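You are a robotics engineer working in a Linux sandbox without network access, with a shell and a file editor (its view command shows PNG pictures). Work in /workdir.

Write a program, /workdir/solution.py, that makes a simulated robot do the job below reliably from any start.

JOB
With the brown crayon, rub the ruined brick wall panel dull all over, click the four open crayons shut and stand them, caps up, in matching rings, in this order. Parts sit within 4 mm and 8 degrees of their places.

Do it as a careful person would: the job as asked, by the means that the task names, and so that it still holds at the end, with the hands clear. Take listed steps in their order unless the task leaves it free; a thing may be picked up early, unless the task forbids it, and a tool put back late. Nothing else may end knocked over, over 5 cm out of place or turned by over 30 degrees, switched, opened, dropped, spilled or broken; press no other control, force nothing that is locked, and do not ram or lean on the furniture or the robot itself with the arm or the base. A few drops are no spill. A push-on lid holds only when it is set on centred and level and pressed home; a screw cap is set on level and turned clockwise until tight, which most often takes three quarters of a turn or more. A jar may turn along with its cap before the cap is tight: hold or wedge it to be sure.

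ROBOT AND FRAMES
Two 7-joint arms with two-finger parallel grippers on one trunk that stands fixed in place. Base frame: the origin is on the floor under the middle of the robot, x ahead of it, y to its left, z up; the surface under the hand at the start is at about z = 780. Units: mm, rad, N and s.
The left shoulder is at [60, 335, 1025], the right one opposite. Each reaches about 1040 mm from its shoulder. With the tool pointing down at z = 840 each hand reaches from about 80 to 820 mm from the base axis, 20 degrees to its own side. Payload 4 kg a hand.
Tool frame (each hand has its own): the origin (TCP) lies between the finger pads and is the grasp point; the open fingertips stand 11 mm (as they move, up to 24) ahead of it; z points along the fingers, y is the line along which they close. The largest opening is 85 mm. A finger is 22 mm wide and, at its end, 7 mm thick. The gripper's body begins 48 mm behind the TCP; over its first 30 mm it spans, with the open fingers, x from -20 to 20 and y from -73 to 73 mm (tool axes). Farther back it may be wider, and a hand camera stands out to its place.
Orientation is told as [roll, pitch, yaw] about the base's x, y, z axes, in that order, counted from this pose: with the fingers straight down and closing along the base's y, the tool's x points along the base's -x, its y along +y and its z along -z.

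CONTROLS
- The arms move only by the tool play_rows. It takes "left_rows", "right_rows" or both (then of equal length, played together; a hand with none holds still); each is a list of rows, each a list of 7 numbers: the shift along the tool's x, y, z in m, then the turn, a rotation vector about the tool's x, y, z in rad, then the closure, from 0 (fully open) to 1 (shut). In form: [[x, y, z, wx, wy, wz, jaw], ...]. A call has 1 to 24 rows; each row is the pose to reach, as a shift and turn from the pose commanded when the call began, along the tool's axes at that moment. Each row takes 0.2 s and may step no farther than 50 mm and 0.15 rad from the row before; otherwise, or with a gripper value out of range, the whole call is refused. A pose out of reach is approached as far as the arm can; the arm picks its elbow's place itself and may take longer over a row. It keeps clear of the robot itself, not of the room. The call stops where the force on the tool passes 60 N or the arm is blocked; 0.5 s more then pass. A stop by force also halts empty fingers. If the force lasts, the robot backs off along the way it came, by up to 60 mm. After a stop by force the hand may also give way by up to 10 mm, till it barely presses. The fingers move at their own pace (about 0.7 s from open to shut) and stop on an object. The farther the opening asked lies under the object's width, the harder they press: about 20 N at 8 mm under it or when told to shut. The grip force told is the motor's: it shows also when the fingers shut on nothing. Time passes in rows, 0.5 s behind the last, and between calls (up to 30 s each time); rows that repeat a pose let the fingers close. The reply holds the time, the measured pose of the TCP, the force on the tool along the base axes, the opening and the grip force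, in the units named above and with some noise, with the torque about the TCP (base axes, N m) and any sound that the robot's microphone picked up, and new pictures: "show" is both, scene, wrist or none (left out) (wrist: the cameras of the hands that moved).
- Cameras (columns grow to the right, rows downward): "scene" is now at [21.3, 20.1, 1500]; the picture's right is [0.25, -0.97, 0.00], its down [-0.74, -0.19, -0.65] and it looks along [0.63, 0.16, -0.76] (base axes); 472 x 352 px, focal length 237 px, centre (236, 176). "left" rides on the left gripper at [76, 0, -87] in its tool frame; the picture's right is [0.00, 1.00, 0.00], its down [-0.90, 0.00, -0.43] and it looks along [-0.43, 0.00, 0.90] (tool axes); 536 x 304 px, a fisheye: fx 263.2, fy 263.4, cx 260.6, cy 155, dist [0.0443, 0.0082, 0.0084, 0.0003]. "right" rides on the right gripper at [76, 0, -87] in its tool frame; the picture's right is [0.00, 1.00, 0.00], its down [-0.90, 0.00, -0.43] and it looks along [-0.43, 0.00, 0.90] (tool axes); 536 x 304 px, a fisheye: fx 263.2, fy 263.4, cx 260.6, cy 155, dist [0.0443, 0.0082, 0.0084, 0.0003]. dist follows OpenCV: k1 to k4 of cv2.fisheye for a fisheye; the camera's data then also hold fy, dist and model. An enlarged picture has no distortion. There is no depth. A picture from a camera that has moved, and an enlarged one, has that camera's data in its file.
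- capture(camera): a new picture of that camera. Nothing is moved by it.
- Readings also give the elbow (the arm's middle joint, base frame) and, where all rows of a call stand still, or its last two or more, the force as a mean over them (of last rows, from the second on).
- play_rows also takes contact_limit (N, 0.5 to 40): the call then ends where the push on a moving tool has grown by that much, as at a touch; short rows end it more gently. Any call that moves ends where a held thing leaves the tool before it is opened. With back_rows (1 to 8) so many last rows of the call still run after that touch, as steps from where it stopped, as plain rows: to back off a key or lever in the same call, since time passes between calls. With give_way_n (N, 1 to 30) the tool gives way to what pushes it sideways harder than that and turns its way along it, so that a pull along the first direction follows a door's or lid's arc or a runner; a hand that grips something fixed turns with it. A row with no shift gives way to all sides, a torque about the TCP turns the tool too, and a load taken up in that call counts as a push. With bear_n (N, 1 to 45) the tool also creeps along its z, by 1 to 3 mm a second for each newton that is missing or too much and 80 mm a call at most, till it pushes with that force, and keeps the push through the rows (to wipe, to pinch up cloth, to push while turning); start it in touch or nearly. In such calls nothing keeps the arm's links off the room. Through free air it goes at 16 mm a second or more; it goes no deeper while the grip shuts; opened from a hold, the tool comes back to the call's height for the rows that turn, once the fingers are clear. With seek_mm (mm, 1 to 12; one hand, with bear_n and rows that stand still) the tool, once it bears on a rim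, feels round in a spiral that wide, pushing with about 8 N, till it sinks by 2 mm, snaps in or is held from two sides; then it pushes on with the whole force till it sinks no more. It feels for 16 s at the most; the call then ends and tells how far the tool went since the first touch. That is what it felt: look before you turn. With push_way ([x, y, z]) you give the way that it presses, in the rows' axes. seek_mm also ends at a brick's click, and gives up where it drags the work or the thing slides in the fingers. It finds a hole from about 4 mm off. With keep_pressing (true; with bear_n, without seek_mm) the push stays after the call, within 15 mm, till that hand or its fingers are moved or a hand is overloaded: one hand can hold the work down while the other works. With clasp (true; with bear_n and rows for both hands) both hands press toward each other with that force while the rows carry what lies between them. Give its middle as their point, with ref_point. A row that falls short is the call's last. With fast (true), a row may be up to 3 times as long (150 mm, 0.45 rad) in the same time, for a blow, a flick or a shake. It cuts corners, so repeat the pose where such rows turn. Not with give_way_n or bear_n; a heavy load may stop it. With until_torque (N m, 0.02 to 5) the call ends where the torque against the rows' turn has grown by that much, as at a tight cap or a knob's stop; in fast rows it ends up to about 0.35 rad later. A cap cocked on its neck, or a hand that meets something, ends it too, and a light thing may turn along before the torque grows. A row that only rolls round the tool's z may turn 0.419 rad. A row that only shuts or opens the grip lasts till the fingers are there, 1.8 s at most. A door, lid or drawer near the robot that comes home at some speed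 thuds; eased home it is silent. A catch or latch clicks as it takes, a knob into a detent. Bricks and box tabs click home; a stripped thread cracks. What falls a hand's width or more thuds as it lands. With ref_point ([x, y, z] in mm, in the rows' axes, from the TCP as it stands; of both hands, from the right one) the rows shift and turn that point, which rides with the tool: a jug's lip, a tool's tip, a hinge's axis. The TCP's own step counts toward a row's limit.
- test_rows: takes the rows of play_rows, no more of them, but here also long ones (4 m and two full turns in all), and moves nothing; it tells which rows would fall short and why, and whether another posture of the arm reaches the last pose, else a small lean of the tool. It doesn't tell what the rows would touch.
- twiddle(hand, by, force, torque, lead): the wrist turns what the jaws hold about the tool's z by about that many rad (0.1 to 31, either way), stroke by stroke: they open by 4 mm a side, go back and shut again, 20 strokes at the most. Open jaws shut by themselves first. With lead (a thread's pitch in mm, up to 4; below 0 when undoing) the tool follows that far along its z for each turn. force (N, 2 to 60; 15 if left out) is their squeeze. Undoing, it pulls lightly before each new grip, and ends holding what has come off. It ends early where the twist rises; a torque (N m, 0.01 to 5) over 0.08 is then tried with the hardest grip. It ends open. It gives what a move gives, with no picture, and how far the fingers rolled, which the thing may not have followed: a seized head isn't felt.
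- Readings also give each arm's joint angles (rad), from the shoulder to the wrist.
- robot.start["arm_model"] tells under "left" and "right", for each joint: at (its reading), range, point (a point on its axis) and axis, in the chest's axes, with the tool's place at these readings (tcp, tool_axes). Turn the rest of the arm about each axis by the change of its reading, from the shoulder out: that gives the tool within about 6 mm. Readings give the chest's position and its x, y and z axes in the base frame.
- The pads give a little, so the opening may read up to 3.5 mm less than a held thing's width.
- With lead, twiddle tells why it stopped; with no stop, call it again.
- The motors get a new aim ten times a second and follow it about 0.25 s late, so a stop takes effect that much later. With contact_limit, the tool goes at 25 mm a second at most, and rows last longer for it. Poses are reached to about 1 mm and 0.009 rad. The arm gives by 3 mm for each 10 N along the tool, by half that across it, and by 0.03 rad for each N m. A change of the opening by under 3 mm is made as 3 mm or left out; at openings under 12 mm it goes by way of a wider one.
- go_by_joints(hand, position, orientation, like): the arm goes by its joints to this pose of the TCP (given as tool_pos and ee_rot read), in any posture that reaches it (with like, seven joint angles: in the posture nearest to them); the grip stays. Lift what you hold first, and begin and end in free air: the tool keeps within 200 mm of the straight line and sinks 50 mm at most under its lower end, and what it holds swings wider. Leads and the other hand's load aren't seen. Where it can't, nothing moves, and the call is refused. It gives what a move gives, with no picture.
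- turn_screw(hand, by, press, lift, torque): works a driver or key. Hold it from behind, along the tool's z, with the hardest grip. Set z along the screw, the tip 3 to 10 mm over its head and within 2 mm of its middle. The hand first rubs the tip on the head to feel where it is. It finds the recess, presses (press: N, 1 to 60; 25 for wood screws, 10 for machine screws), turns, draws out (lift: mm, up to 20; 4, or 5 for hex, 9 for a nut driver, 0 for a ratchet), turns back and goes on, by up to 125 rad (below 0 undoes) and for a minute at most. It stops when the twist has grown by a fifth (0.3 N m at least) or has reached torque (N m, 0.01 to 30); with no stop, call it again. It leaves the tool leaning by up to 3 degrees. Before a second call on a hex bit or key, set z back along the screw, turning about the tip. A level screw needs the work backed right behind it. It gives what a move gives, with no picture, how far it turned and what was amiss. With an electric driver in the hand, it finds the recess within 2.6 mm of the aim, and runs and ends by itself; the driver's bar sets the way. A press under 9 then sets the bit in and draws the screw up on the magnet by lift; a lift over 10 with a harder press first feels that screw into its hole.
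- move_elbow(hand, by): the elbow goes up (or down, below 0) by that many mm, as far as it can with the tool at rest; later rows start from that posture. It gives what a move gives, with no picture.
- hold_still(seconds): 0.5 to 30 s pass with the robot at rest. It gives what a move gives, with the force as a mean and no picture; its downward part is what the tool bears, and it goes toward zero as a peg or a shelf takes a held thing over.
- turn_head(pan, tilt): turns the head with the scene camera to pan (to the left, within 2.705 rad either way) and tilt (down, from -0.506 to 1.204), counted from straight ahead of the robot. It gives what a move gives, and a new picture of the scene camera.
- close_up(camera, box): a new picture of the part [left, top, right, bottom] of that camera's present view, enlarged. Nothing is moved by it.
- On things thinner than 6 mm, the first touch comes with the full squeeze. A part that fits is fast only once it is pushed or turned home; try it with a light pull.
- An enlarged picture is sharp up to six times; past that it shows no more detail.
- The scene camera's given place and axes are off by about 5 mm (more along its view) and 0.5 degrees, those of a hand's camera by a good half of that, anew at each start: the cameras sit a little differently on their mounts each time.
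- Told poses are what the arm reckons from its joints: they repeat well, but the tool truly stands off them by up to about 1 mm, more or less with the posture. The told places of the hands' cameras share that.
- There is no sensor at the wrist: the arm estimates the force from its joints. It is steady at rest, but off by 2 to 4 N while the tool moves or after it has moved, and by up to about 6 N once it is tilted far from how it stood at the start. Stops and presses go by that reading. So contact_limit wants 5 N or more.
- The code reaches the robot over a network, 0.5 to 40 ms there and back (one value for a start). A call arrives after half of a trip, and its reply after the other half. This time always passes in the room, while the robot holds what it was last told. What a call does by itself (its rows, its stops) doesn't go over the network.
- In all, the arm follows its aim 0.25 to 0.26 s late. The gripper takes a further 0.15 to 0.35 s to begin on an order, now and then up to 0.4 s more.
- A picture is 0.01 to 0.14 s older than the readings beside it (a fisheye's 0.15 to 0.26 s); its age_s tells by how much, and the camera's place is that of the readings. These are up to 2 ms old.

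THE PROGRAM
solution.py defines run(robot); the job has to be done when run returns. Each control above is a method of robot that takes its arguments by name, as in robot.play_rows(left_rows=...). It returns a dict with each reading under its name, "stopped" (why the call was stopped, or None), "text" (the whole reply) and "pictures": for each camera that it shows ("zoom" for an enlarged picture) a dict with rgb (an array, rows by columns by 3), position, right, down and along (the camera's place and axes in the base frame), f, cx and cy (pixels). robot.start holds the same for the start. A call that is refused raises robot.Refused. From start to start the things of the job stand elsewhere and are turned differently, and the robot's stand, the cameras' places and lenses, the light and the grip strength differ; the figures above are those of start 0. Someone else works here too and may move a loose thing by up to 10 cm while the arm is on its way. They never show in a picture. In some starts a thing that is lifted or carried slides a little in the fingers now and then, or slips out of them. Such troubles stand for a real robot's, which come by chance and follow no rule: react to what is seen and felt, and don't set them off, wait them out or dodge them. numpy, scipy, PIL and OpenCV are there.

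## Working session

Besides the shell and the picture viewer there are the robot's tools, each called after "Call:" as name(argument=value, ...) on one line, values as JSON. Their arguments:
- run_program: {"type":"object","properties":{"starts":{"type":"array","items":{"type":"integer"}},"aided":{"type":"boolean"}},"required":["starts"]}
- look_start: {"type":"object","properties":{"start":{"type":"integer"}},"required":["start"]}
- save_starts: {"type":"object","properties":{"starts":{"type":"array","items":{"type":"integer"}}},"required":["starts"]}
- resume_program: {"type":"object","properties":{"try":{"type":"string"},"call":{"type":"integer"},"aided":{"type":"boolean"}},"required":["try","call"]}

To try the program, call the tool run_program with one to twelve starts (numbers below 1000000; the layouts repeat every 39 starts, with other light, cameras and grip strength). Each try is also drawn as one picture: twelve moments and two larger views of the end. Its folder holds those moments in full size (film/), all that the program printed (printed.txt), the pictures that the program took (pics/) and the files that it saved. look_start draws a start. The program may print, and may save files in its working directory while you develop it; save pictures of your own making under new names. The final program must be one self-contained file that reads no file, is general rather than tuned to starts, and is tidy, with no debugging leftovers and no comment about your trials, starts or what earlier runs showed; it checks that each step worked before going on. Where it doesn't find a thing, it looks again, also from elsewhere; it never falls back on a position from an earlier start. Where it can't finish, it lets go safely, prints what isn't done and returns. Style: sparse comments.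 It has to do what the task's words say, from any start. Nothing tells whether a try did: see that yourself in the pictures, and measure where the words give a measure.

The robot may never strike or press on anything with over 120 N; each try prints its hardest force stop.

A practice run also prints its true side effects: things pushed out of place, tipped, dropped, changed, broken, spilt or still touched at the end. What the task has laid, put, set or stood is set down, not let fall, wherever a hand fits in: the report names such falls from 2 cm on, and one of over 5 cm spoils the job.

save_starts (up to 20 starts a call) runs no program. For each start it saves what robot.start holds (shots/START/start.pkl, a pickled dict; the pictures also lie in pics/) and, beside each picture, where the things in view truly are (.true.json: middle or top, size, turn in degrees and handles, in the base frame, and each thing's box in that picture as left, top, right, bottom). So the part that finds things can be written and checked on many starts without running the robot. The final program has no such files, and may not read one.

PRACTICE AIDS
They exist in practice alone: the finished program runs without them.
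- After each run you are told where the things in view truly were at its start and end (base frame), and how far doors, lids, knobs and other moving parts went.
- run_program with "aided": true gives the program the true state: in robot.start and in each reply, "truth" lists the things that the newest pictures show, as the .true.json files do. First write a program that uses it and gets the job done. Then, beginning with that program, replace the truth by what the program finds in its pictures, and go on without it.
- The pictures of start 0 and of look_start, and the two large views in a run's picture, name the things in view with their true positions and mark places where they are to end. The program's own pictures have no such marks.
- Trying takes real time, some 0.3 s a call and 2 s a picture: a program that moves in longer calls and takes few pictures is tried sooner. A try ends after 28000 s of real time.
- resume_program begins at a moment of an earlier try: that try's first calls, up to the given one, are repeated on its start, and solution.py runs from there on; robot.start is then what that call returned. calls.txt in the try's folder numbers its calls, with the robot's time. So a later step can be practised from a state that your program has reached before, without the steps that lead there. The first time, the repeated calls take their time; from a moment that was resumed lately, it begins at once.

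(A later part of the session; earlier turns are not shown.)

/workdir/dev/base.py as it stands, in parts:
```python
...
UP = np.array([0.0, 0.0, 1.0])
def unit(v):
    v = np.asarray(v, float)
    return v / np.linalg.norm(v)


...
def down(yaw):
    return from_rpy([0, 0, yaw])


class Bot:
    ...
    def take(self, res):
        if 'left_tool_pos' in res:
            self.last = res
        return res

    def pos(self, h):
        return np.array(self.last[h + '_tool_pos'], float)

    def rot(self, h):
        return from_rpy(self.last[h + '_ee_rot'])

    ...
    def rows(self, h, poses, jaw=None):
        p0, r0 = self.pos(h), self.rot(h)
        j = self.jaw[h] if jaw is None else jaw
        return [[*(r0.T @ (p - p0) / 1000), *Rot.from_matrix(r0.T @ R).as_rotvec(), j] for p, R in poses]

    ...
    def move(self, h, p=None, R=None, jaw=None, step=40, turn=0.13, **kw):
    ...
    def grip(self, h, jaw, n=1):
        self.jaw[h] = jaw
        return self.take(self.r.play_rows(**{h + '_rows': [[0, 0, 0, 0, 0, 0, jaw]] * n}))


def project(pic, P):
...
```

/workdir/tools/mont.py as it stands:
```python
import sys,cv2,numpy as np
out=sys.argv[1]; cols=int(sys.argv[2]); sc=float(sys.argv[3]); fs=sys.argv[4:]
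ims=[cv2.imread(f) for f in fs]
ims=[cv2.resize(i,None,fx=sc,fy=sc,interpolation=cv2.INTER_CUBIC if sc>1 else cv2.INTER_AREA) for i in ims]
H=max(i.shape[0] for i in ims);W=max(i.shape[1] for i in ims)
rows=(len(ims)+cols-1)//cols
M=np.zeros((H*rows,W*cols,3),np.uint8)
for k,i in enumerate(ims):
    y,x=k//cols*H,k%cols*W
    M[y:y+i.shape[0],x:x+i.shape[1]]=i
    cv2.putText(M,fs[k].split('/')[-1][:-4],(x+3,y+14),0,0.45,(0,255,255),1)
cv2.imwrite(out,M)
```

View /workdir/view/m.png

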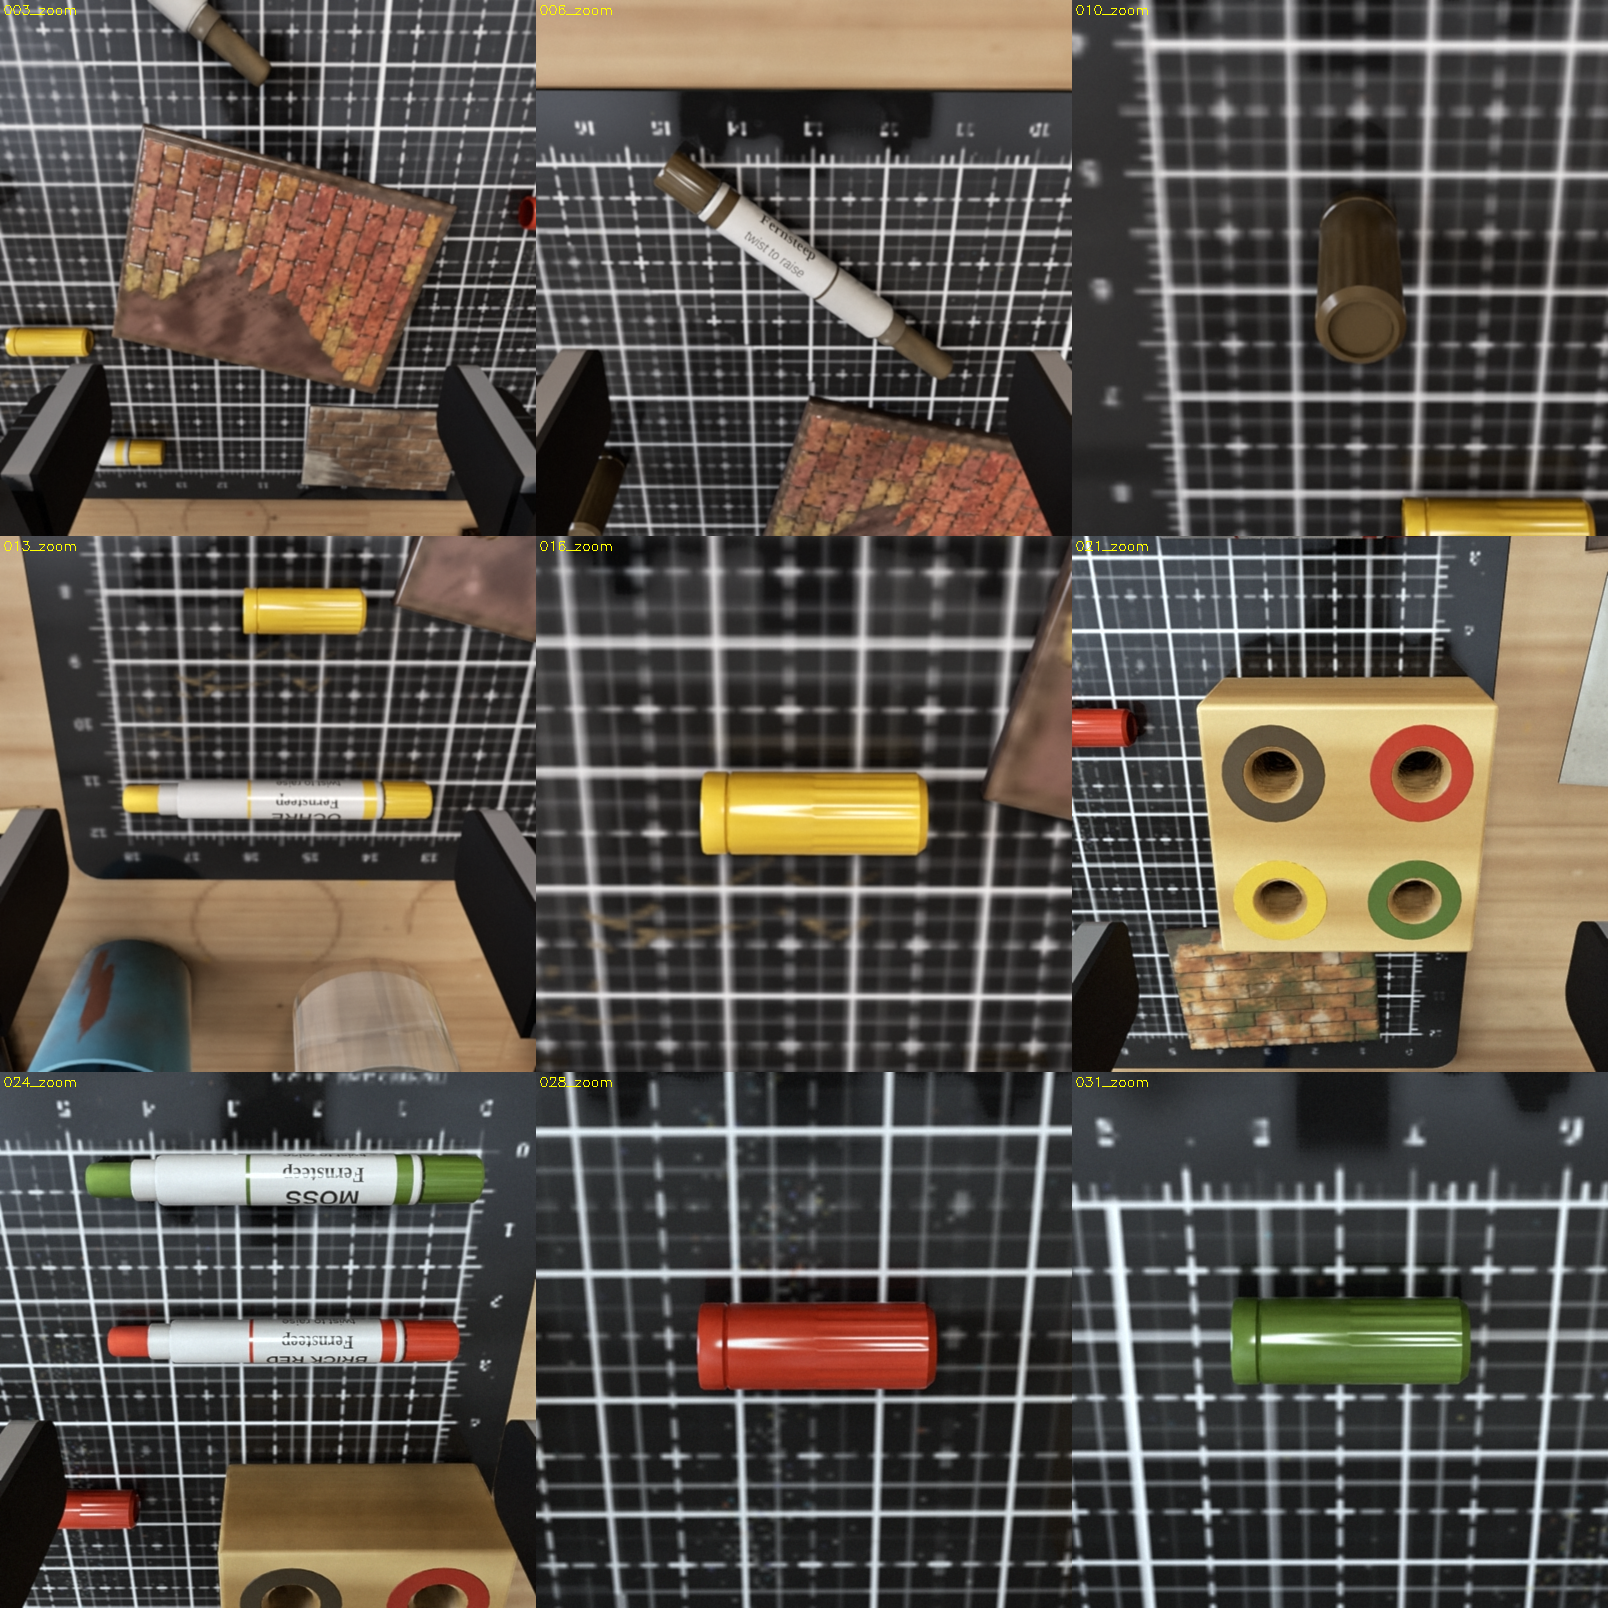

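```bash
cd /workdir; cat > dev/dbg.py <<'E'

def brief(b, h, tag=''):
    r = b.last
    snd = [l for l in r['text'].split('\n') if not any(l.startswith(k) for k in ('left_', 'right_', 'chest', 'head', 'clock', 'left joints', 'right joints'))]
    print(f"{tag} t={r['clock']} {h} p={r[h+'_tool_pos']} rpy={r[h+'_ee_rot']} F={r[h+'_ft_force']} M={r[h+'_moment']} gap={r[h+'_finger_gap']} g={r[h+'_gripper_force']} stop={r['stopped']} {snd}")

def truth(res, *names):
    T = {t['name']: t for t in res.get('truth', [])}
    for n in names:
        if n in T:
            print('   TRUE', n, {k: v for k, v in T[n].items() if k in ('centre', 'yaw', 'tilt', 'now', 'axis', 'foot_top_z')})
    return T

def campic(b, h):
    p, R = b.pos(h), b.rot(h)
    return dict(position=p + R @ [76, 0, -87], right=R @ [0, 1, 0], down=R @ [-0.9025, 0, -0.4307], along=R @ [-0.4307, 0, 0.9025],
                f=263.2, fy=263.4, cx=260.6, cy=155.0, dist=[0.0443, 0.0082, 0.0084, 0.0003], model='fisheye')

def zoom(b, h, P, half):
    pic = campic(b, h) if h != 'scene' else b.r.start['pictures']['scene']
    u, v = project(pic, P)
    W, H = (536, 304) if h != 'scene' else (472, 352)
    return b.r.close_up(camera=h, box=[max(0, int(u-half)), max(0, int(v-half)), min(W, int(u+half)), min(H, int(v+half))])

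def frame(x, z):
    z = unit(z); x = unit(x - z * (np.dot(x, z)))
    return np.column_stack([x, np.cross(z, x), z])
E
cat > dev/e2.py <<'E'
def run(robot):
    b = Bot(robot)
    T = {t['name']: t for t in robot.start['truth']}
    h = 'right'
    c = np.array(T['brown crayon']['centre']); d = unit([0.63, 0.78, 0])
    al = math.radians(35)
    R = frame(d, math.sin(al) * d - math.cos(al) * UP)
    g = c + 15 * d
    corner = np.array([-11, 0, 23.5])
    p = g - R @ corner; p[2] += -7.5 + 6
    b.move(h, p + [0, 0, 80], down(-1.1), jaw=0.6)
    b.move(h, p + [0, 0, 60], R); brief(b, h, 'above')
    b.move(h, p); brief(b, h, 'near')
    b.move(h, p - [0, 0, 12], contact_limit=5); brief(b, h, 'touch')
    print('corner', b.pos(h) + b.rot(h) @ corner)
    b.move(h, b.pos(h) + [0, 0, 2.5]); brief(b, h, 'up')
    b.grip(h, 1); brief(b, h, 'grip')
    truth(robot.capture(camera=h), 'brown crayon', 'brown crayon stick')
    b.move(h, b.pos(h) + [0, 0, 80]); brief(b, h, 'lift')
    T2 = truth(robot.capture(camera=h), 'brown crayon', 'brown crayon stick', 'brown crayon twist knob')
    c2 = np.array(T2['brown crayon']['centre'])
    loc = b.rot(h).T @ (c2 - b.pos(h)); ax = b.rot(h).T @ d
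    tip = loc + 70.5 * ax
    print('loc', loc, ax, tip)
    be = math.radians(45)
    out = unit([0.85, 0.5, 0])
    R2 = frame(-UP, math.sin(be) * out - math.cos(be) * UP)
    pc = np.array(T['ruined brick wall panel']['centre']); 
    t0 = pc + [-25, 0, 3 + 40]
    b.move(h, b.pos(h) + [0, 0, 50], down(-1.1))
    b.move(h, t0 - R2 @ tip, R2); brief(b, h, 'over')
    b.move(h, b.pos(h) - [0, 0, 30]); brief(b, h, 'over')
    truth(zoom(b, 'scene', t0, 45), 'brown crayon', 'brown crayon stick')
    b.move(h, b.pos(h) - [0, 0, 20], contact_limit=5); brief(b, h, 'touch')
    print('tip', b.pos(h) + b.rot(h) @ tip)
    b.take(robot.hold_still(seconds=0.5)); brief(b, h, 'still')
    y = b.rot(h)[:, 1]
    p0 = b.pos(h)
    poses = [(p0 + y * s, R2) for s in (0, 0, 0, 5, 10, 15, 20, 25, 30, 35, 40, 40)]
    b.take(robot.play_rows(right_rows=b.rows(h, poses), bear_n=5, push_way=list(b.rot(h).T @ -UP))); brief(b, h, 'stroke')
    truth(robot.capture(camera=h), 'brown crayon', 'brown crayon stick', 'ruined brick wall panel')
    b.move(h, b.pos(h) + [0, 0, 60])
    truth(zoom(b, 'scene', pc, 35), 'brown crayon', 'brown crayon stick', 'ruined brick wall panel')
E
cat dev/base.py dev/dbg.py dev/e2.py > solution.py
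```

```text
(no output)
```

Call:
run_program(starts=[0], aided=true)

```text
start 0: the program ran to its end; ended at 25 s after 19 calls; force stops 0; side effects: crayon brown is still touched; picture: runs/005_start0/film.png
truly, at the start (base frame, mm): brown crayon middle [530.0, -4.0, 794.0], turned -128.0 degrees; ruined brick wall panel middle [664.0, 55.0, 790.0], turned -104.0 degrees; crayon stand middle [660.0, 295.0, 810.0], turned -90.0 degrees; red crayon middle [555.0, 265.0, 794.0], turned 0.0 degrees; green crayon middle [500.0, 265.0, 794.0], turned 0.0 degrees; yellow crayon middle [775.0, -70.0, 794.0], turned 0.0 degrees; red crayon cap middle [630.0, 190.0, 794.0], turned 90.0 degrees; brown crayon cap middle [630.0, -90.0, 806.0], turned -90.0 degrees; green crayon cap middle [515.0, 140.0, 794.0], turned 90.0 degrees; yellow crayon cap middle [700.0, -60.0, 794.0], turned 90.0 degrees; brown crayon twist knob middle [497.0, -44.0, 794.0], turned to 1260.0 degrees (shut 0.0, open 1260.0); wet paste panel middle [520.0, -225.0, 782.0], turned -96.0 degrees; green crayon stick middle [500.0, 226.0, 794.0], slid to 14.0 (shut 0.0, open 28.0); green crayon twist knob middle [500.0, 317.0, 794.0], turned to 630.0 degrees (shut 0.0, open 1260.0); red crayon stick middle [555.0, 226.0, 794.0], slid to 14.0 (shut 0.0, open 28.0); red crayon twist knob middle [555.0, 317.0, 794.0], turned to 630.0 degrees (shut 0.0, open 1260.0)
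truly, at the end (base frame, mm): brown crayon middle [629.0, 96.0, 919.0], turned 31.0 degrees; ruined brick wall panel middle [660.0, 62.0, 790.0], turned -105.0 degrees; crayon stand middle [660.0, 295.0, 810.0], turned -90.0 degrees; red crayon middle [555.0, 265.0, 794.0], turned 0.0 degrees; green crayon middle [500.0, 265.0, 794.0], turned 0.0 degrees; yellow crayon middle [775.0, -70.0, 794.0], turned 0.0 degrees; red crayon cap middle [630.0, 190.0, 794.0], turned 90.0 degrees; brown crayon cap middle [630.0, -90.0, 806.0], turned -90.0 degrees; green crayon cap middle [515.0, 140.0, 794.0], turned 90.0 degrees; yellow crayon cap middle [700.0, -60.0, 794.0], turned 90.0 degrees; brown crayon stick middle [621.0, 91.0, 867.0], slid to 27.9 (shut 0.0, open 28.0); brown crayon twist knob middle [637.0, 100.0, 971.0], turned to 1256.6 degrees (shut 0.0, open 1260.0); glass craft mat middle [645.0, 100.0, 783.0], turned -90.0 degrees; red crayon stick middle [555.0, 226.0, 794.0], slid to 14.0 (shut 0.0, open 28.0); practice brick panel middle [778.0, 120.0, 788.0], turned -93.0 degrees; green crayon stick middle [500.0, 226.0, 794.0], slid to 14.0 (shut 0.0, open 28.0)
truly, parts that move: brown crayon twist knob turns from 0 (shut) to 1260 (open) degrees: 1260 at the start, 1256.6 to 1260 on the way, 1256.6 at the end; green crayon stick slides from 0 (shut) to 28 (open) mm: 14 at the start, 14 to 14 on the way, 14 at the end; green crayon twist knob turns from 0 (shut) to 1260 (open) degrees: 630 at the start, 630 to 630 on the way, 630 at the end; red crayon stick slides from 0 (shut) to 28 (open) mm: 14 at the start, 14 to 14 on the way, 14 at the end; red crayon twist knob turns from 0 (shut) to 1260 (open) degrees: 630 at the start, 630 to 630 on the way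, 630 at the end; brown crayon stick slides from 0 (shut) to 28 (open) mm: 28 at the start, 27.9 to 28 on the way, 27.9 at the end; yellow crayon twist knob turns from 0 (shut) to 1260 (open) degrees: 630 at the start, 630 to 630 on the way, 630 at the end
4.7, 894.7] rpy=[0.0, 0.613, -2.25] F=[-0.7, 2.1, 0.9] M=[-0.4, -0.08, -0.05] gap=14.5 g=19.7 stop=None []
   TRUE brown crayon {'centre': [529.0, -4.0, 874.0], 'yaw': -43.0, 'tilt': 90, 'foot_top_z': [867.0, 882.0]}
   TRUE brown crayon stick {'centre': [562.0, 37.0, 874.0], 'axis': [0.63, 0.78, 0.0], 'now': 28.0}
   TRUE brown crayon twist knob {'centre': [496.0, -44.0, 874.0], 'axis': [0.63, 0.78, 0.0], 'now': 1260.0}
loc [-20.78563198   0.40763474  10.68743828] [8.17925712e-01 2.10132201e-04 5.75323810e-01] [36.87813068  0.42244906 51.24776688]
over t=17.7 right p=[629.9, 49.5, 894.8] rpy=[-0.004, -0.789, 0.529] F=[-2.2, -0.2, 2.2] M=[0.0, -0.09, -0.08] gap=14.5 g=19.8 stop=None []
over t=18.6 right p=[630.1, 50.0, 866.3] rpy=[-0.002, -0.791, 0.529] F=[-1.9, 1.0, -1.0] M=[0.01, -0.4, -0.14] gap=14.5 g=19.6 stop=None []
   TRUE brown crayon {'centre': [649.0, 61.0, 874.0], 'yaw': 30.0, 'tilt': 170, 'foot_top_z': [830.0, 917.0]}
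   TRUE brown crayon stick {'centre': [641.0, 56.0, 821.0], 'axis': [-0.14, -0.08, -0.99], 'now': 28.0}
touch t=19.9 right p=[630.3, 49.6, 855.3] rpy=[-0.004, -0.789, 0.529] F=[-0.1, 0.0, 2.4] M=[0.04, 0.02, 0.07] gap=14.5 g=19.7 stop=stopped in row 1 (right hand): the force on the tool changed by as much as was asked; the commanded pose now lies on the row's line, as far along as the tool got ["stopped in row 1 (right hand): the force on the tool changed by as much as was asked; the commanded pose now lies on the row's line, as far along as the tool got"]
tip [639.1567512   55.02931564 793.02168045]
still t=20.9 right p=[630.4, 49.7, 855.3] rpy=[-0.004, -0.789, 0.529] F=[0.1, 0.0, 1.7] M=[0.04, 0.01, 0.08] gap=14.5 g=20.0 stop=None []
stroke t=23.9 right p=[611.3, 83.3, 855.0] rpy=[0.007, -0.792, 0.53] F=[1.5, -2.4, 6.9] M=[0.25, -0.05, 0.22] gap=14.5 g=20.1 stop=None []
   TRUE brown crayon {'centre': [630.0, 94.0, 863.0], 'yaw': 31.0, 'tilt': 170, 'foot_top_z': [819.0, 906.0]}
   TRUE brown crayon stick {'centre': [622.0, 90.0, 810.0], 'axis': [-0.15, -0.08, -0.99], 'now': 27.9}
   TRUE ruined brick wall panel {'centre': [660.0, 62.0, 790.0], 'yaw': -105.0, 'tilt': 0, 'foot_top_z': [786.0, 793.0]}
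   TRUE brown crayon {'centre': [629.0, 96.0, 919.0], 'yaw': 31.0, 'tilt': 170, 'foot_top_z': [876.0, 963.0]}
   TRUE brown crayon stick {'centre': [621.0, 91.0, 867.0], 'axis': [-0.15, -0.09, -0.98], 'now': 27.9}
   TRUE ruined brick wall panel {'centre': [660.0, 62.0, 790.0], 'yaw': -105.0, 'tilt': 0, 'foot_top_z': [786.0, 793.0]}
```

```bash
cd /workdir; head -12 runs/005_start0/printed.txt | cut -c1-220; ls runs/005_start0/pics/*.png; python3 tools/mont.py view/m.png 2 1 $(ls runs/005_start0/pics/*.png | grep -v 000_ | tail -4)
```

```text
above t=5.7 right p=[536.9, 4.3, 878.5] rpy=[0.002, 0.614, -2.249] F=[0.5, 1.4, 1.9] M=[-0.29, 0.06, 0.1] gap=34.3 g=0.0 stop=None []
near t=7.3 right p=[536.5, 4.2, 816.8] rpy=[0.0, 0.613, -2.25] F=[-1.1, -2.0, 2.7] M=[0.01, -0.11, 0.16] gap=34.3 g=0.0 stop=None []
touch t=8.5 right p=[536.4, 4.7, 811.7] rpy=[0.0, 0.613, -2.25] F=[-1.5, -1.5, 3.0] M=[-0.03, -0.1, 0.06] gap=34.3 g=0.0 stop=stopped in row 1 (right hand): the force on the tool changed by as much as was asked; the comm
corner [539.24118332   8.21916812 786.15018331]
up t=9.2 right p=[536.2, 5.1, 813.7] rpy=[0.0, 0.613, -2.25] F=[-2.0, -0.8, 0.5] M=[0.08, -0.27, -0.07] gap=34.3 g=0.1 stop=None []
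grip t=10.5 right p=[536.3, 5.1, 813.7] rpy=[0.0, 0.613, -2.25] F=[-2.1, -0.7, 0.4] M=[0.07, -0.28, -0.09] gap=14.5 g=19.9 stop=None []
   TRUE brown crayon {'centre': [530.0, -4.0, 794.0], 'yaw': -34.0, 'tilt': 90, 'foot_top_z': [786.0, 801.0]}
   TRUE brown crayon stick {'centre': [563.0, 38.0, 794.0], 'axis': [0.63, 0.78, 0.0], 'now': 28.0}
lift t=11.4 right p=[535.5, 4.7, 894.7] rpy=[0.0, 0.613, -2.25] F=[-0.7, 2.1, 0.9] M=[-0.4, -0.08, -0.05] gap=14.5 g=19.7 stop=None []
   TRUE brown crayon {'centre': [529.0, -4.0, 874.0], 'yaw': -43.0, 'tilt': 90, 'foot_top_z': [867.0, 882.0]}
   TRUE brown crayon stick {'centre': [562.0, 37.0, 874.0], 'axis': [0.63, 0.78, 0.0], 'now': 28.0}
   TRUE brown crayon twist knob {'centre': [496.0, -44.0, 874.0], 'axis': [0.63, 0.78, 0.0], 'now': 1260.0}
runs/005_start0/pics/000_left.png
runs/005_start0/pics/000_right.png
runs/005_start0/pics/000_scene.png
runs/005_start0/pics/008_right.png
runs/005_start0/pics/011_right.png
runs/005_start0/pics/016_zoom.png
runs/005_start0/pics/021_right.png
runs/005_start0/pics/023_zoom.png
```

View /workdir/view/m.png

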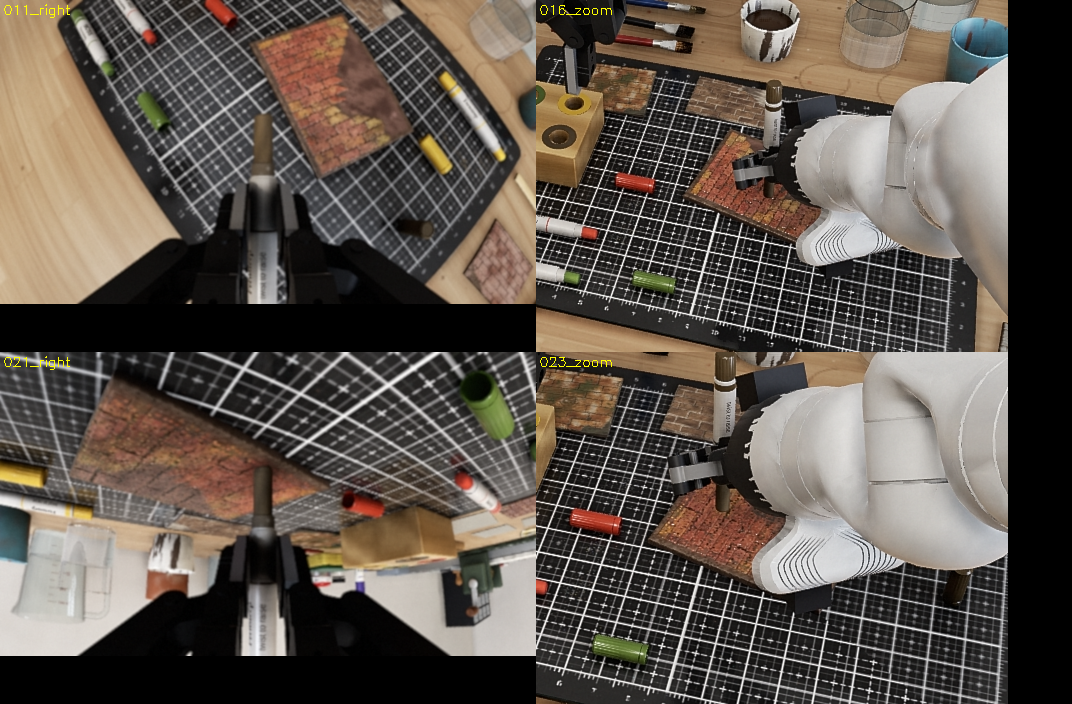

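```bash
cd /workdir; cat > dev/e3.py <<'E'
def run(robot):
    b = Bot(robot)
    T = {t['name']: t for t in robot.start['truth']}
    pc = np.array(T['ruined brick wall panel']['centre'])
    ya = math.radians(T['ruined brick wall panel']['yaw'] + 180)
    u = np.array([math.cos(ya), math.sin(ya), 0]); v = np.cross(u, UP)   # u: left along the long side, v: away
    def view():
        b.move('left', pc + [10, 0, 110], down(0), jaw=0)
        b.move('left', pc + [10, 0, 110], down(0), jaw=0)
        truth(zoom(b, 'left', pc, 115), 'ruined brick wall panel')
        b.move('left', pc + [-50, 200, 150], down(0))
    view()
    h = 'right'
    c = np.array(T['brown crayon']['centre']); d = unit([0.63, 0.78, 0])
    al = math.radians(35)
    R = frame(d, math.sin(al) * d - math.cos(al) * UP)
    g = c + 15 * d
    corner = np.array([-11, 0, 23.5])
    p = g - R @ corner; p[2] += -7.5 + 1.5
    b.move(h, p + [0, 0, 80], down(-1.1), jaw=0.6)
    b.move(h, p + [0, 0, 20], R)
    b.move(h, p)
    b.grip(h, 1); brief(b, h, 'grip')
    b.move(h, b.pos(h) + [0, 0, 80])
    T2 = truth(robot.capture(camera=h), 'brown crayon')
    c2 = np.array(T2['brown crayon']['centre'])
    loc = b.rot(h).T @ (c2 - b.pos(h)); ax = b.rot(h).T @ d
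    tip = loc + 70.5 * ax
    be = math.radians(50)
    out = unit([0.7, 0.7, 0])
    R2 = frame(-UP, math.sin(be) * out - math.cos(be) * UP)
    # hold
    RL = frame(-UP, -0.6 * u + 0.2 * v - 0.77 * UP)
    RL = frame(UP, -0.6 * u + 0.2 * v - 0.77 * UP)
    hp = pc + 66 * u + [0, 0, 3] - RL @ [-11, 0, 24]
    b.move('left', hp + [0, 0, 60], RL, jaw=1); brief(b, 'left', 'hold above')
    b.move('left', hp + [0, 0, 5])
    b.move('left', hp + [0, 0, -6], contact_limit=5); brief(b, 'left', 'touch')
    b.take(robot.play_rows(left_rows=[[0, 0, 0, 0, 0, 0, 1]] * 5, bear_n=15, keep_pressing=True, push_way=list(b.rot('left').T @ -UP))); brief(b, 'left', 'press')
    b.move(h, b.pos(h) + [0, 0, 50], down(-1.1))
    b.move(h, pc - 60 * u - 40 * v + [0, 0, 50] - R2 @ tip, R2); brief(b, h, 'over')
    for k, F in enumerate([2, 4, 7, 12]):
        t0 = pc + (-60 + 25 * k) * u - 45 * v + [0, 0, 3]
        b.move(h, t0 + [0, 0, 6] - R2 @ tip, R2)
        b.move(h, b.pos(h) - [0, 0, 12], contact_limit=5); brief(b, h, 'touch')
        print('tip', b.pos(h) + b.rot(h) @ tip)
        p0 = b.pos(h)
        poses = [(p0 + v * s, R2) for s in [0, 0, 0] + list(range(5, 91, 5)) + [90]]
        b.take(robot.play_rows(right_rows=b.rows(h, poses), bear_n=F, push_way=list(b.rot(h).T @ -UP))); brief(b, h, 'stroke'); brief(b, 'left')
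        print('tip', b.pos(h) + b.rot(h) @ tip)
        b.move(h, b.pos(h) + [0, 0, 10])
    b.move(h, b.pos(h) + [0, 0, 60])
    b.move(h, b.pos(h) + [-50, -200, 0])
    truth(robot.capture(camera=h), 'brown crayon', 'brown crayon stick')
    b.move('left', b.pos('left') + [0, 0, 80])
    view()
E
cat dev/base.py dev/dbg.py dev/e3.py > solution.py
```

```text
(no output)
```

Call:
run_program(starts=[0], aided=true)

```text
start 0: the program ran to its end; ended at 68 s after 40 calls; force stops 0; side effects: crayon brown is still touched; picture: runs/006_start0/film.png
truly, at the start (base frame, mm): brown crayon middle [530.0, -4.0, 794.0], turned -128.0 degrees; ruined brick wall panel middle [664.0, 55.0, 790.0], turned -104.0 degrees; crayon stand middle [660.0, 295.0, 810.0], turned -90.0 degrees; red crayon middle [555.0, 265.0, 794.0], turned 0.0 degrees; green crayon middle [500.0, 265.0, 794.0], turned 0.0 degrees; yellow crayon middle [775.0, -70.0, 794.0], turned 0.0 degrees; red crayon cap middle [630.0, 190.0, 794.0], turned 90.0 degrees; brown crayon cap middle [630.0, -90.0, 806.0], turned -90.0 degrees; green crayon cap middle [515.0, 140.0, 794.0], turned 90.0 degrees; yellow crayon cap middle [700.0, -60.0, 794.0], turned 90.0 degrees; brown crayon twist knob middle [497.0, -44.0, 794.0], turned to 1260.0 degrees (shut 0.0, open 1260.0); wet paste panel middle [520.0, -225.0, 782.0], turned -96.0 degrees; green crayon stick middle [500.0, 226.0, 794.0], slid to 14.0 (shut 0.0, open 28.0); green crayon twist knob middle [500.0, 317.0, 794.0], turned to 630.0 degrees (shut 0.0, open 1260.0); red crayon stick middle [555.0, 226.0, 794.0], slid to 14.0 (shut 0.0, open 28.0); red crayon twist knob middle [555.0, 317.0, 794.0], turned to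 630.0 degrees (shut 0.0, open 1260.0)
truly, at the end (base frame, mm): brown crayon middle [678.0, -127.0, 900.0], turned 43.0 degrees; ruined brick wall panel middle [664.0, 55.0, 790.0], turned -104.0 degrees; crayon stand middle [660.0, 295.0, 810.0], turned -90.0 degrees; red crayon middle [555.0, 265.0, 794.0], turned 0.0 degrees; green crayon middle [500.0, 265.0, 794.0], turned 0.0 degrees; yellow crayon middle [775.0, -70.0, 794.0], turned 0.0 degrees; red crayon cap middle [630.0, 190.0, 794.0], turned 90.0 degrees; brown crayon cap middle [630.0, -90.0, 806.0], turned -90.0 degrees; green crayon cap middle [515.0, 140.0, 794.0], turned 90.0 degrees; yellow crayon cap middle [700.0, -60.0, 794.0], turned 90.0 degrees; brown crayon stick middle [647.0, -157.0, 870.0], slid to 27.5 (shut 0.0, open 28.0); brown crayon twist knob middle [708.0, -97.0, 931.0], turned to 1239.5 degrees (shut 0.0, open 1260.0); powdered panel middle [700.0, -230.0, 782.0], turned -82.0 degrees; red crayon stick middle [555.0, 226.0, 794.0], slid to 14.0 (shut 0.0, open 28.0); yellow crayon stick middle [775.0, -109.0, 794.0], slid to 14.0 (shut 0.0, open 28.0); red crayon twist knob middle [555.0, 317.0, 794.0], turned to 630.0 degrees (shut 0.0, open 1260.0)
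truly, parts that move: brown crayon twist knob turns from 0 (shut) to 1260 (open) degrees: 1260 at the start, 1239.5 to 1260 on the way, 1239.5 at the end; green crayon stick slides from 0 (shut) to 28 (open) mm: 14 at the start, 14 to 14 on the way, 14 at the end; green crayon twist knob turns from 0 (shut) to 1260 (open) degrees: 630 at the start, 630 to 630 on the way, 630 at the end; red crayon stick slides from 0 (shut) to 28 (open) mm: 14 at the start, 14 to 14 on the way, 14 at the end; red crayon twist knob turns from 0 (shut) to 1260 (open) degrees: 630 at the start, 630 to 630 on the way, 630 at the end; brown crayon stick slides from 0 (shut) to 28 (open) mm: 28 at the start, 27.5 to 28 on the way, 27.5 at the end; yellow crayon twist knob turns from 0 (shut) to 1260 (open) degrees: 630 at the start, 630 to 630 on the way, 630 at the end; yellow crayon stick slides from 0 (shut) to 28 (open) mm: 14 at the start, 14 to 14 on the way, 14 at the end
(right hand): the force on the tool changed by as much as was asked; the commanded pose now lies on the row's line, as far along as the tool got"]
tip [612.56232994  32.99970081 792.80629205]
stroke t=41.9 right p=[690.5, -0.1, 854.0] rpy=[-0.009, -0.878, 0.791] F=[-2.3, 1.6, 6.0] M=[-0.17, -0.19, -0.1] gap=14.5 g=19.8 stop=None []
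 t=41.9 left p=[679.6, 125.7, 818.0] rpy=[-0.005, 0.688, 1.642] F=[-7.0, 3.4, 14.7] M=[-0.01, 0.06, 0.34] gap=0.0 g=10.2 stop=None []
tip [700.47138047  10.76505143 792.62672739]
touch t=45.0 right p=[608.1, 45.2, 853.9] rpy=[0.005, -0.88, 0.782] F=[-2.8, 1.3, 0.4] M=[-0.2, -0.24, -0.15] gap=14.5 g=20.1 stop=stopped in row 1 (right hand): the force on the tool changed by as much as was asked; the commanded pose now lies on the row's line, as far along as the tool got ["stopped in row 1 (right hand): the force on the tool changed by as much as was asked; the commanded pose now lies on the row's line, as far along as the tool got"]
tip [617.7503709   56.55642555 792.56437983]
stroke t=49.9 right p=[695.5, 24.6, 853.7] rpy=[0.002, -0.876, 0.785] F=[-5.8, 2.2, 7.1] M=[-0.23, -0.32, -0.23] gap=14.5 g=20.1 stop=None []
 t=49.9 left p=[679.6, 125.7, 818.0] rpy=[-0.005, 0.688, 1.642] F=[-6.9, 3.4, 14.5] M=[-0.01, 0.05, 0.33] gap=0.0 g=10.3 stop=None []
tip [705.0516894   35.70652446 792.30320281]
touch t=52.9 right p=[614.7, 68.9, 853.7] rpy=[-0.003, -0.873, 0.787] F=[-1.0, 1.5, 1.5] M=[-0.2, 0.0, 0.03] gap=14.5 g=19.2 stop=stopped in row 1 (right hand): the force on the tool changed by as much as was asked; the commanded pose now lies on the row's line, as far along as the tool got ["stopped in row 1 (right hand): the force on the tool changed by as much as was asked; the commanded pose now lies on the row's line, as far along as the tool got"]
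tip [624.28096722  79.7193953  792.25651284]
stroke t=57.9 right p=[702.3, 49.5, 834.7] rpy=[0.002, -0.876, 0.79] F=[-3.5, 1.9, 7.3] M=[-0.28, -0.11, -0.27] gap=14.5 g=19.4 stop=None []
 t=57.9 left p=[679.7, 125.7, 818.0] rpy=[-0.005, 0.688, 1.642] F=[-7.0, 3.3, 14.6] M=[-0.01, 0.04, 0.35] gap=0.0 g=10.0 stop=None []
tip [711.79603761  60.65414388 773.30320281]
   TRUE brown crayon {'centre': [677.0, -127.0, 901.0], 'yaw': 43.0, 'tilt': 126, 'foot_top_z': [870.0, 932.0]}
   TRUE brown crayon stick {'centre': [647.0, -157.0, 870.0], 'axis': [-0.58, -0.57, -0.58], 'now': 27.5}
   TRUE ruined brick wall panel {'centre': [664.0, 55.0, 790.0], 'yaw': -104.0, 'tilt': 0, 'foot_top_z': [786.0, 793.0]}
```

```bash
cd /workdir; sed -i 's/stop={r\[.stopped.\]} {snd}/{snd}/; s/snd = \[l for/snd = [l[:150] for/' dev/dbg.py; grep -v TRUE runs/006_start0/printed.txt | cut -c1-140 | head -14; python3 tools/mont.py view/m.png 2 1.3 runs/006_start0/pics/*zoom.png
```

```text
grip t=11.8 right p=[535.7, 4.9, 813.4] rpy=[-0.005, 0.607, -2.251] F=[-0.8, 0.7, 3.1] M=[-0.17, 0.09, 0.05] gap=14.5 g=19.9 stop=None []
hold above t=16.0 left p=[679.4, 126.9, 878.2] rpy=[0.0, 0.685, 1.65] F=[1.0, 3.7, -1.2] M=[-0.35, 0.21, 0.01] gap=0.0 g=16.1 stop=None []
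touch t=18.1 left p=[679.2, 125.9, 818.1] rpy=[0.0, 0.683, 1.649] F=[-2.0, 1.2, -0.5] M=[0.02, -0.07, 0.37] gap=0.0 g=10.3 stop=stopped in r
press t=19.6 left p=[679.4, 125.8, 818.0] rpy=[-0.003, 0.688, 1.644] F=[-7.6, 3.7, 15.0] M=[-0.02, 0.06, 0.37] gap=0.0 g=10.5 stop=None []
over t=27.0 right p=[601.1, -2.5, 901.1] rpy=[0.005, -0.879, 0.787] F=[-2.7, 2.1, 0.3] M=[-0.18, -0.29, -0.31] gap=14.5 g=20.2 stop=None []
touch t=29.1 right p=[595.9, -3.4, 854.1] rpy=[-0.009, -0.871, 0.789] F=[-0.4, 1.1, 1.8] M=[-0.13, -0.02, 0.16] gap=14.5 g=20.3 stop=stopped
tip [605.59015265   7.13995882 792.62507364]
stroke t=34.0 right p=[683.4, -24.9, 854.3] rpy=[0.012, -0.871, 0.784] F=[-3.6, 1.7, 1.1] M=[-0.01, -0.35, -0.1] gap=14.5 g=19.9 stop=None [
 t=34.0 left p=[679.5, 125.8, 818.0] rpy=[-0.005, 0.688, 1.642] F=[-7.3, 3.6, 14.6] M=[-0.03, 0.05, 0.35] gap=0.0 g=10.3 stop=None []
tip [692.38118486 -13.66951438 792.8396805 ]
touch t=37.0 right p=[603.1, 21.8, 854.2] rpy=[0.006, -0.876, 0.78] F=[-2.3, -0.4, 1.3] M=[-0.06, -0.14, 0.13] gap=14.5 g=19.5 stop=stopped 
tip [612.56232994  32.99970081 792.80629205]
stroke t=41.9 right p=[690.5, -0.1, 854.0] rpy=[-0.009, -0.878, 0.791] F=[-2.3, 1.6, 6.0] M=[-0.17, -0.19, -0.1] gap=14.5 g=19.8 stop=None [
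 t=41.9 left p=[679.6, 125.7, 818.0] rpy=[-0.005, 0.688, 1.642] F=[-7.0, 3.4, 14.7] M=[-0.01, 0.06, 0.34] gap=0.0 g=10.2 stop=None []
```

View /workdir/view/m.png

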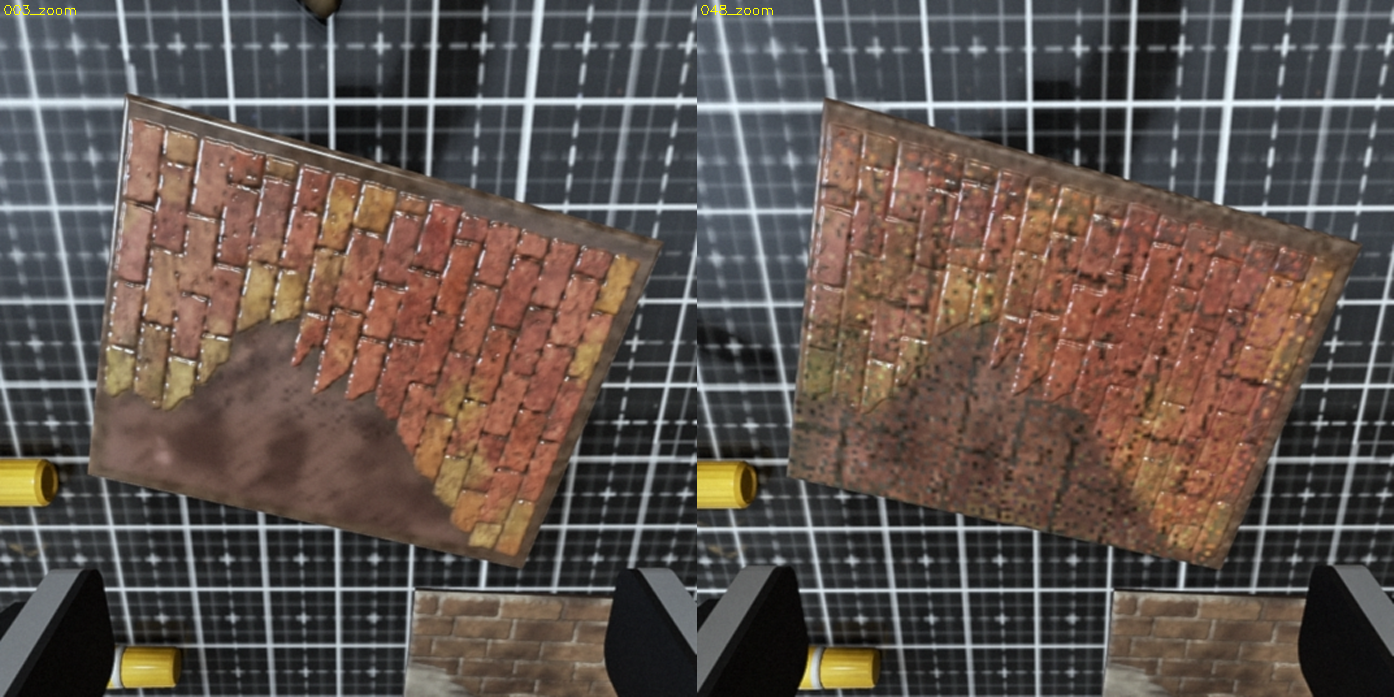

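```bash
cd /workdir; cat > dev/e4.py <<'E'
def run(robot):
    b = Bot(robot)
    T = {t['name']: t for t in robot.start['truth']}
    pc = np.array(T['ruined brick wall panel']['centre'])
    ya = math.radians(T['ruined brick wall panel']['yaw'] + 180)
    u = np.array([math.cos(ya), math.sin(ya), 0]); v = np.cross(u, UP)   # u: left along the long side, v: away
    def view():
        b.move('left', pc + [10, 0, 110], down(0), jaw=0)
        b.move('left', pc + [10, 0, 110], down(0), jaw=0)
        truth(zoom(b, 'left', pc, 115), 'ruined brick wall panel')
        b.move('left', pc + [-50, 200, 150], down(0))
    view()
    h = 'right'
    c = np.array(T['brown crayon']['centre']); d = unit([0.63, 0.78, 0])
    al = math.radians(35)
    R = frame(d, math.sin(al) * d - math.cos(al) * UP)
    g = c + 18 * d
    corner = np.array([-11, 0, 23.5])
    p = g - R @ corner; p[2] += -7.5 + 1.0
    b.move(h, p + [0, 0, 80], down(-1.1), jaw=0.6)
    b.move(h, p + [0, 0, 20], R)
    b.move(h, p)
    b.grip(h, 1); brief(b, h, 'grip')
    b.move(h, b.pos(h) + [0, 0, 80])
    T2 = truth(robot.capture(camera=h), 'brown crayon')
    c2 = np.array(T2['brown crayon']['centre'])
    loc = b.rot(h).T @ (c2 - b.pos(h)); ax = b.rot(h).T @ d
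    tip = loc + 70.5 * ax
    be = math.radians(55)
    out = u
    R2 = frame(-UP, math.sin(be) * out - math.cos(be) * UP)
    RL = frame(UP, -0.6 * u + 0.2 * v - 0.77 * UP)
    hp = pc + 68 * u + [0, 0, 3] - RL @ [-11, 0, 24]
    b.move(h, b.pos(h) + [0, 0, 50], down(-1.1))
    def rub(us):
        b.move('left', hp + [0, 0, 60], RL, jaw=1)
        b.move('left', hp + [0, 0, 5])
        b.move('left', hp + [0, 0, -6], contact_limit=5)
        b.take(robot.play_rows(left_rows=[[0, 0, 0, 0, 0, 0, 1]] * 5, bear_n=15, keep_pressing=True, push_way=list(b.rot('left').T @ -UP)))
        b.move(h, pc - 60 * u - 40 * v + [0, 0, 50] - R2 @ tip, R2); brief(b, h, 'over')
        t0 = pc + us[0] * u - 48 * v + [0, 0, 3]
        b.move(h, t0 + [0, 0, 6] - R2 @ tip, R2)
        b.move(h, b.pos(h) - [0, 0, 12], contact_limit=5); brief(b, h, 'touch')
        for k, uu in enumerate(us):
            z = b.pos(h)[2]
            vs = np.linspace(-48, 48, 13)[::1 if k % 2 == 0 else -1]
            poses = [(pc + uu * u + s * v - R2 @ tip, R2) for s in [vs[0]] + list(vs)]
            for q, _ in poses: q[2] = z
            b.take(robot.play_rows(right_rows=b.rows(h, poses), bear_n=4, push_way=list(b.rot(h).T @ -UP))); brief(b, h, 'stroke')
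        b.move(h, b.pos(h) + [0, 0, 60])
        b.move(h, b.pos(h) + [-50, -200, 0])
        truth(robot.capture(camera=h), 'brown crayon', 'brown crayon stick')
        b.move('left', b.pos('left') + [0, 0, 80])
        view()
    rub([-65])
    rub([-65, -65, -65, -65, -65])
    rub([-62, -59, -56, -53, -50, -47])
    rub([-40, -32, -24, -16, -8, 0])
    rub([8, 16, 24, 32, 40])
E
cat dev/base.py dev/dbg.py dev/e4.py > solution.py
```

```text
(no output)
```

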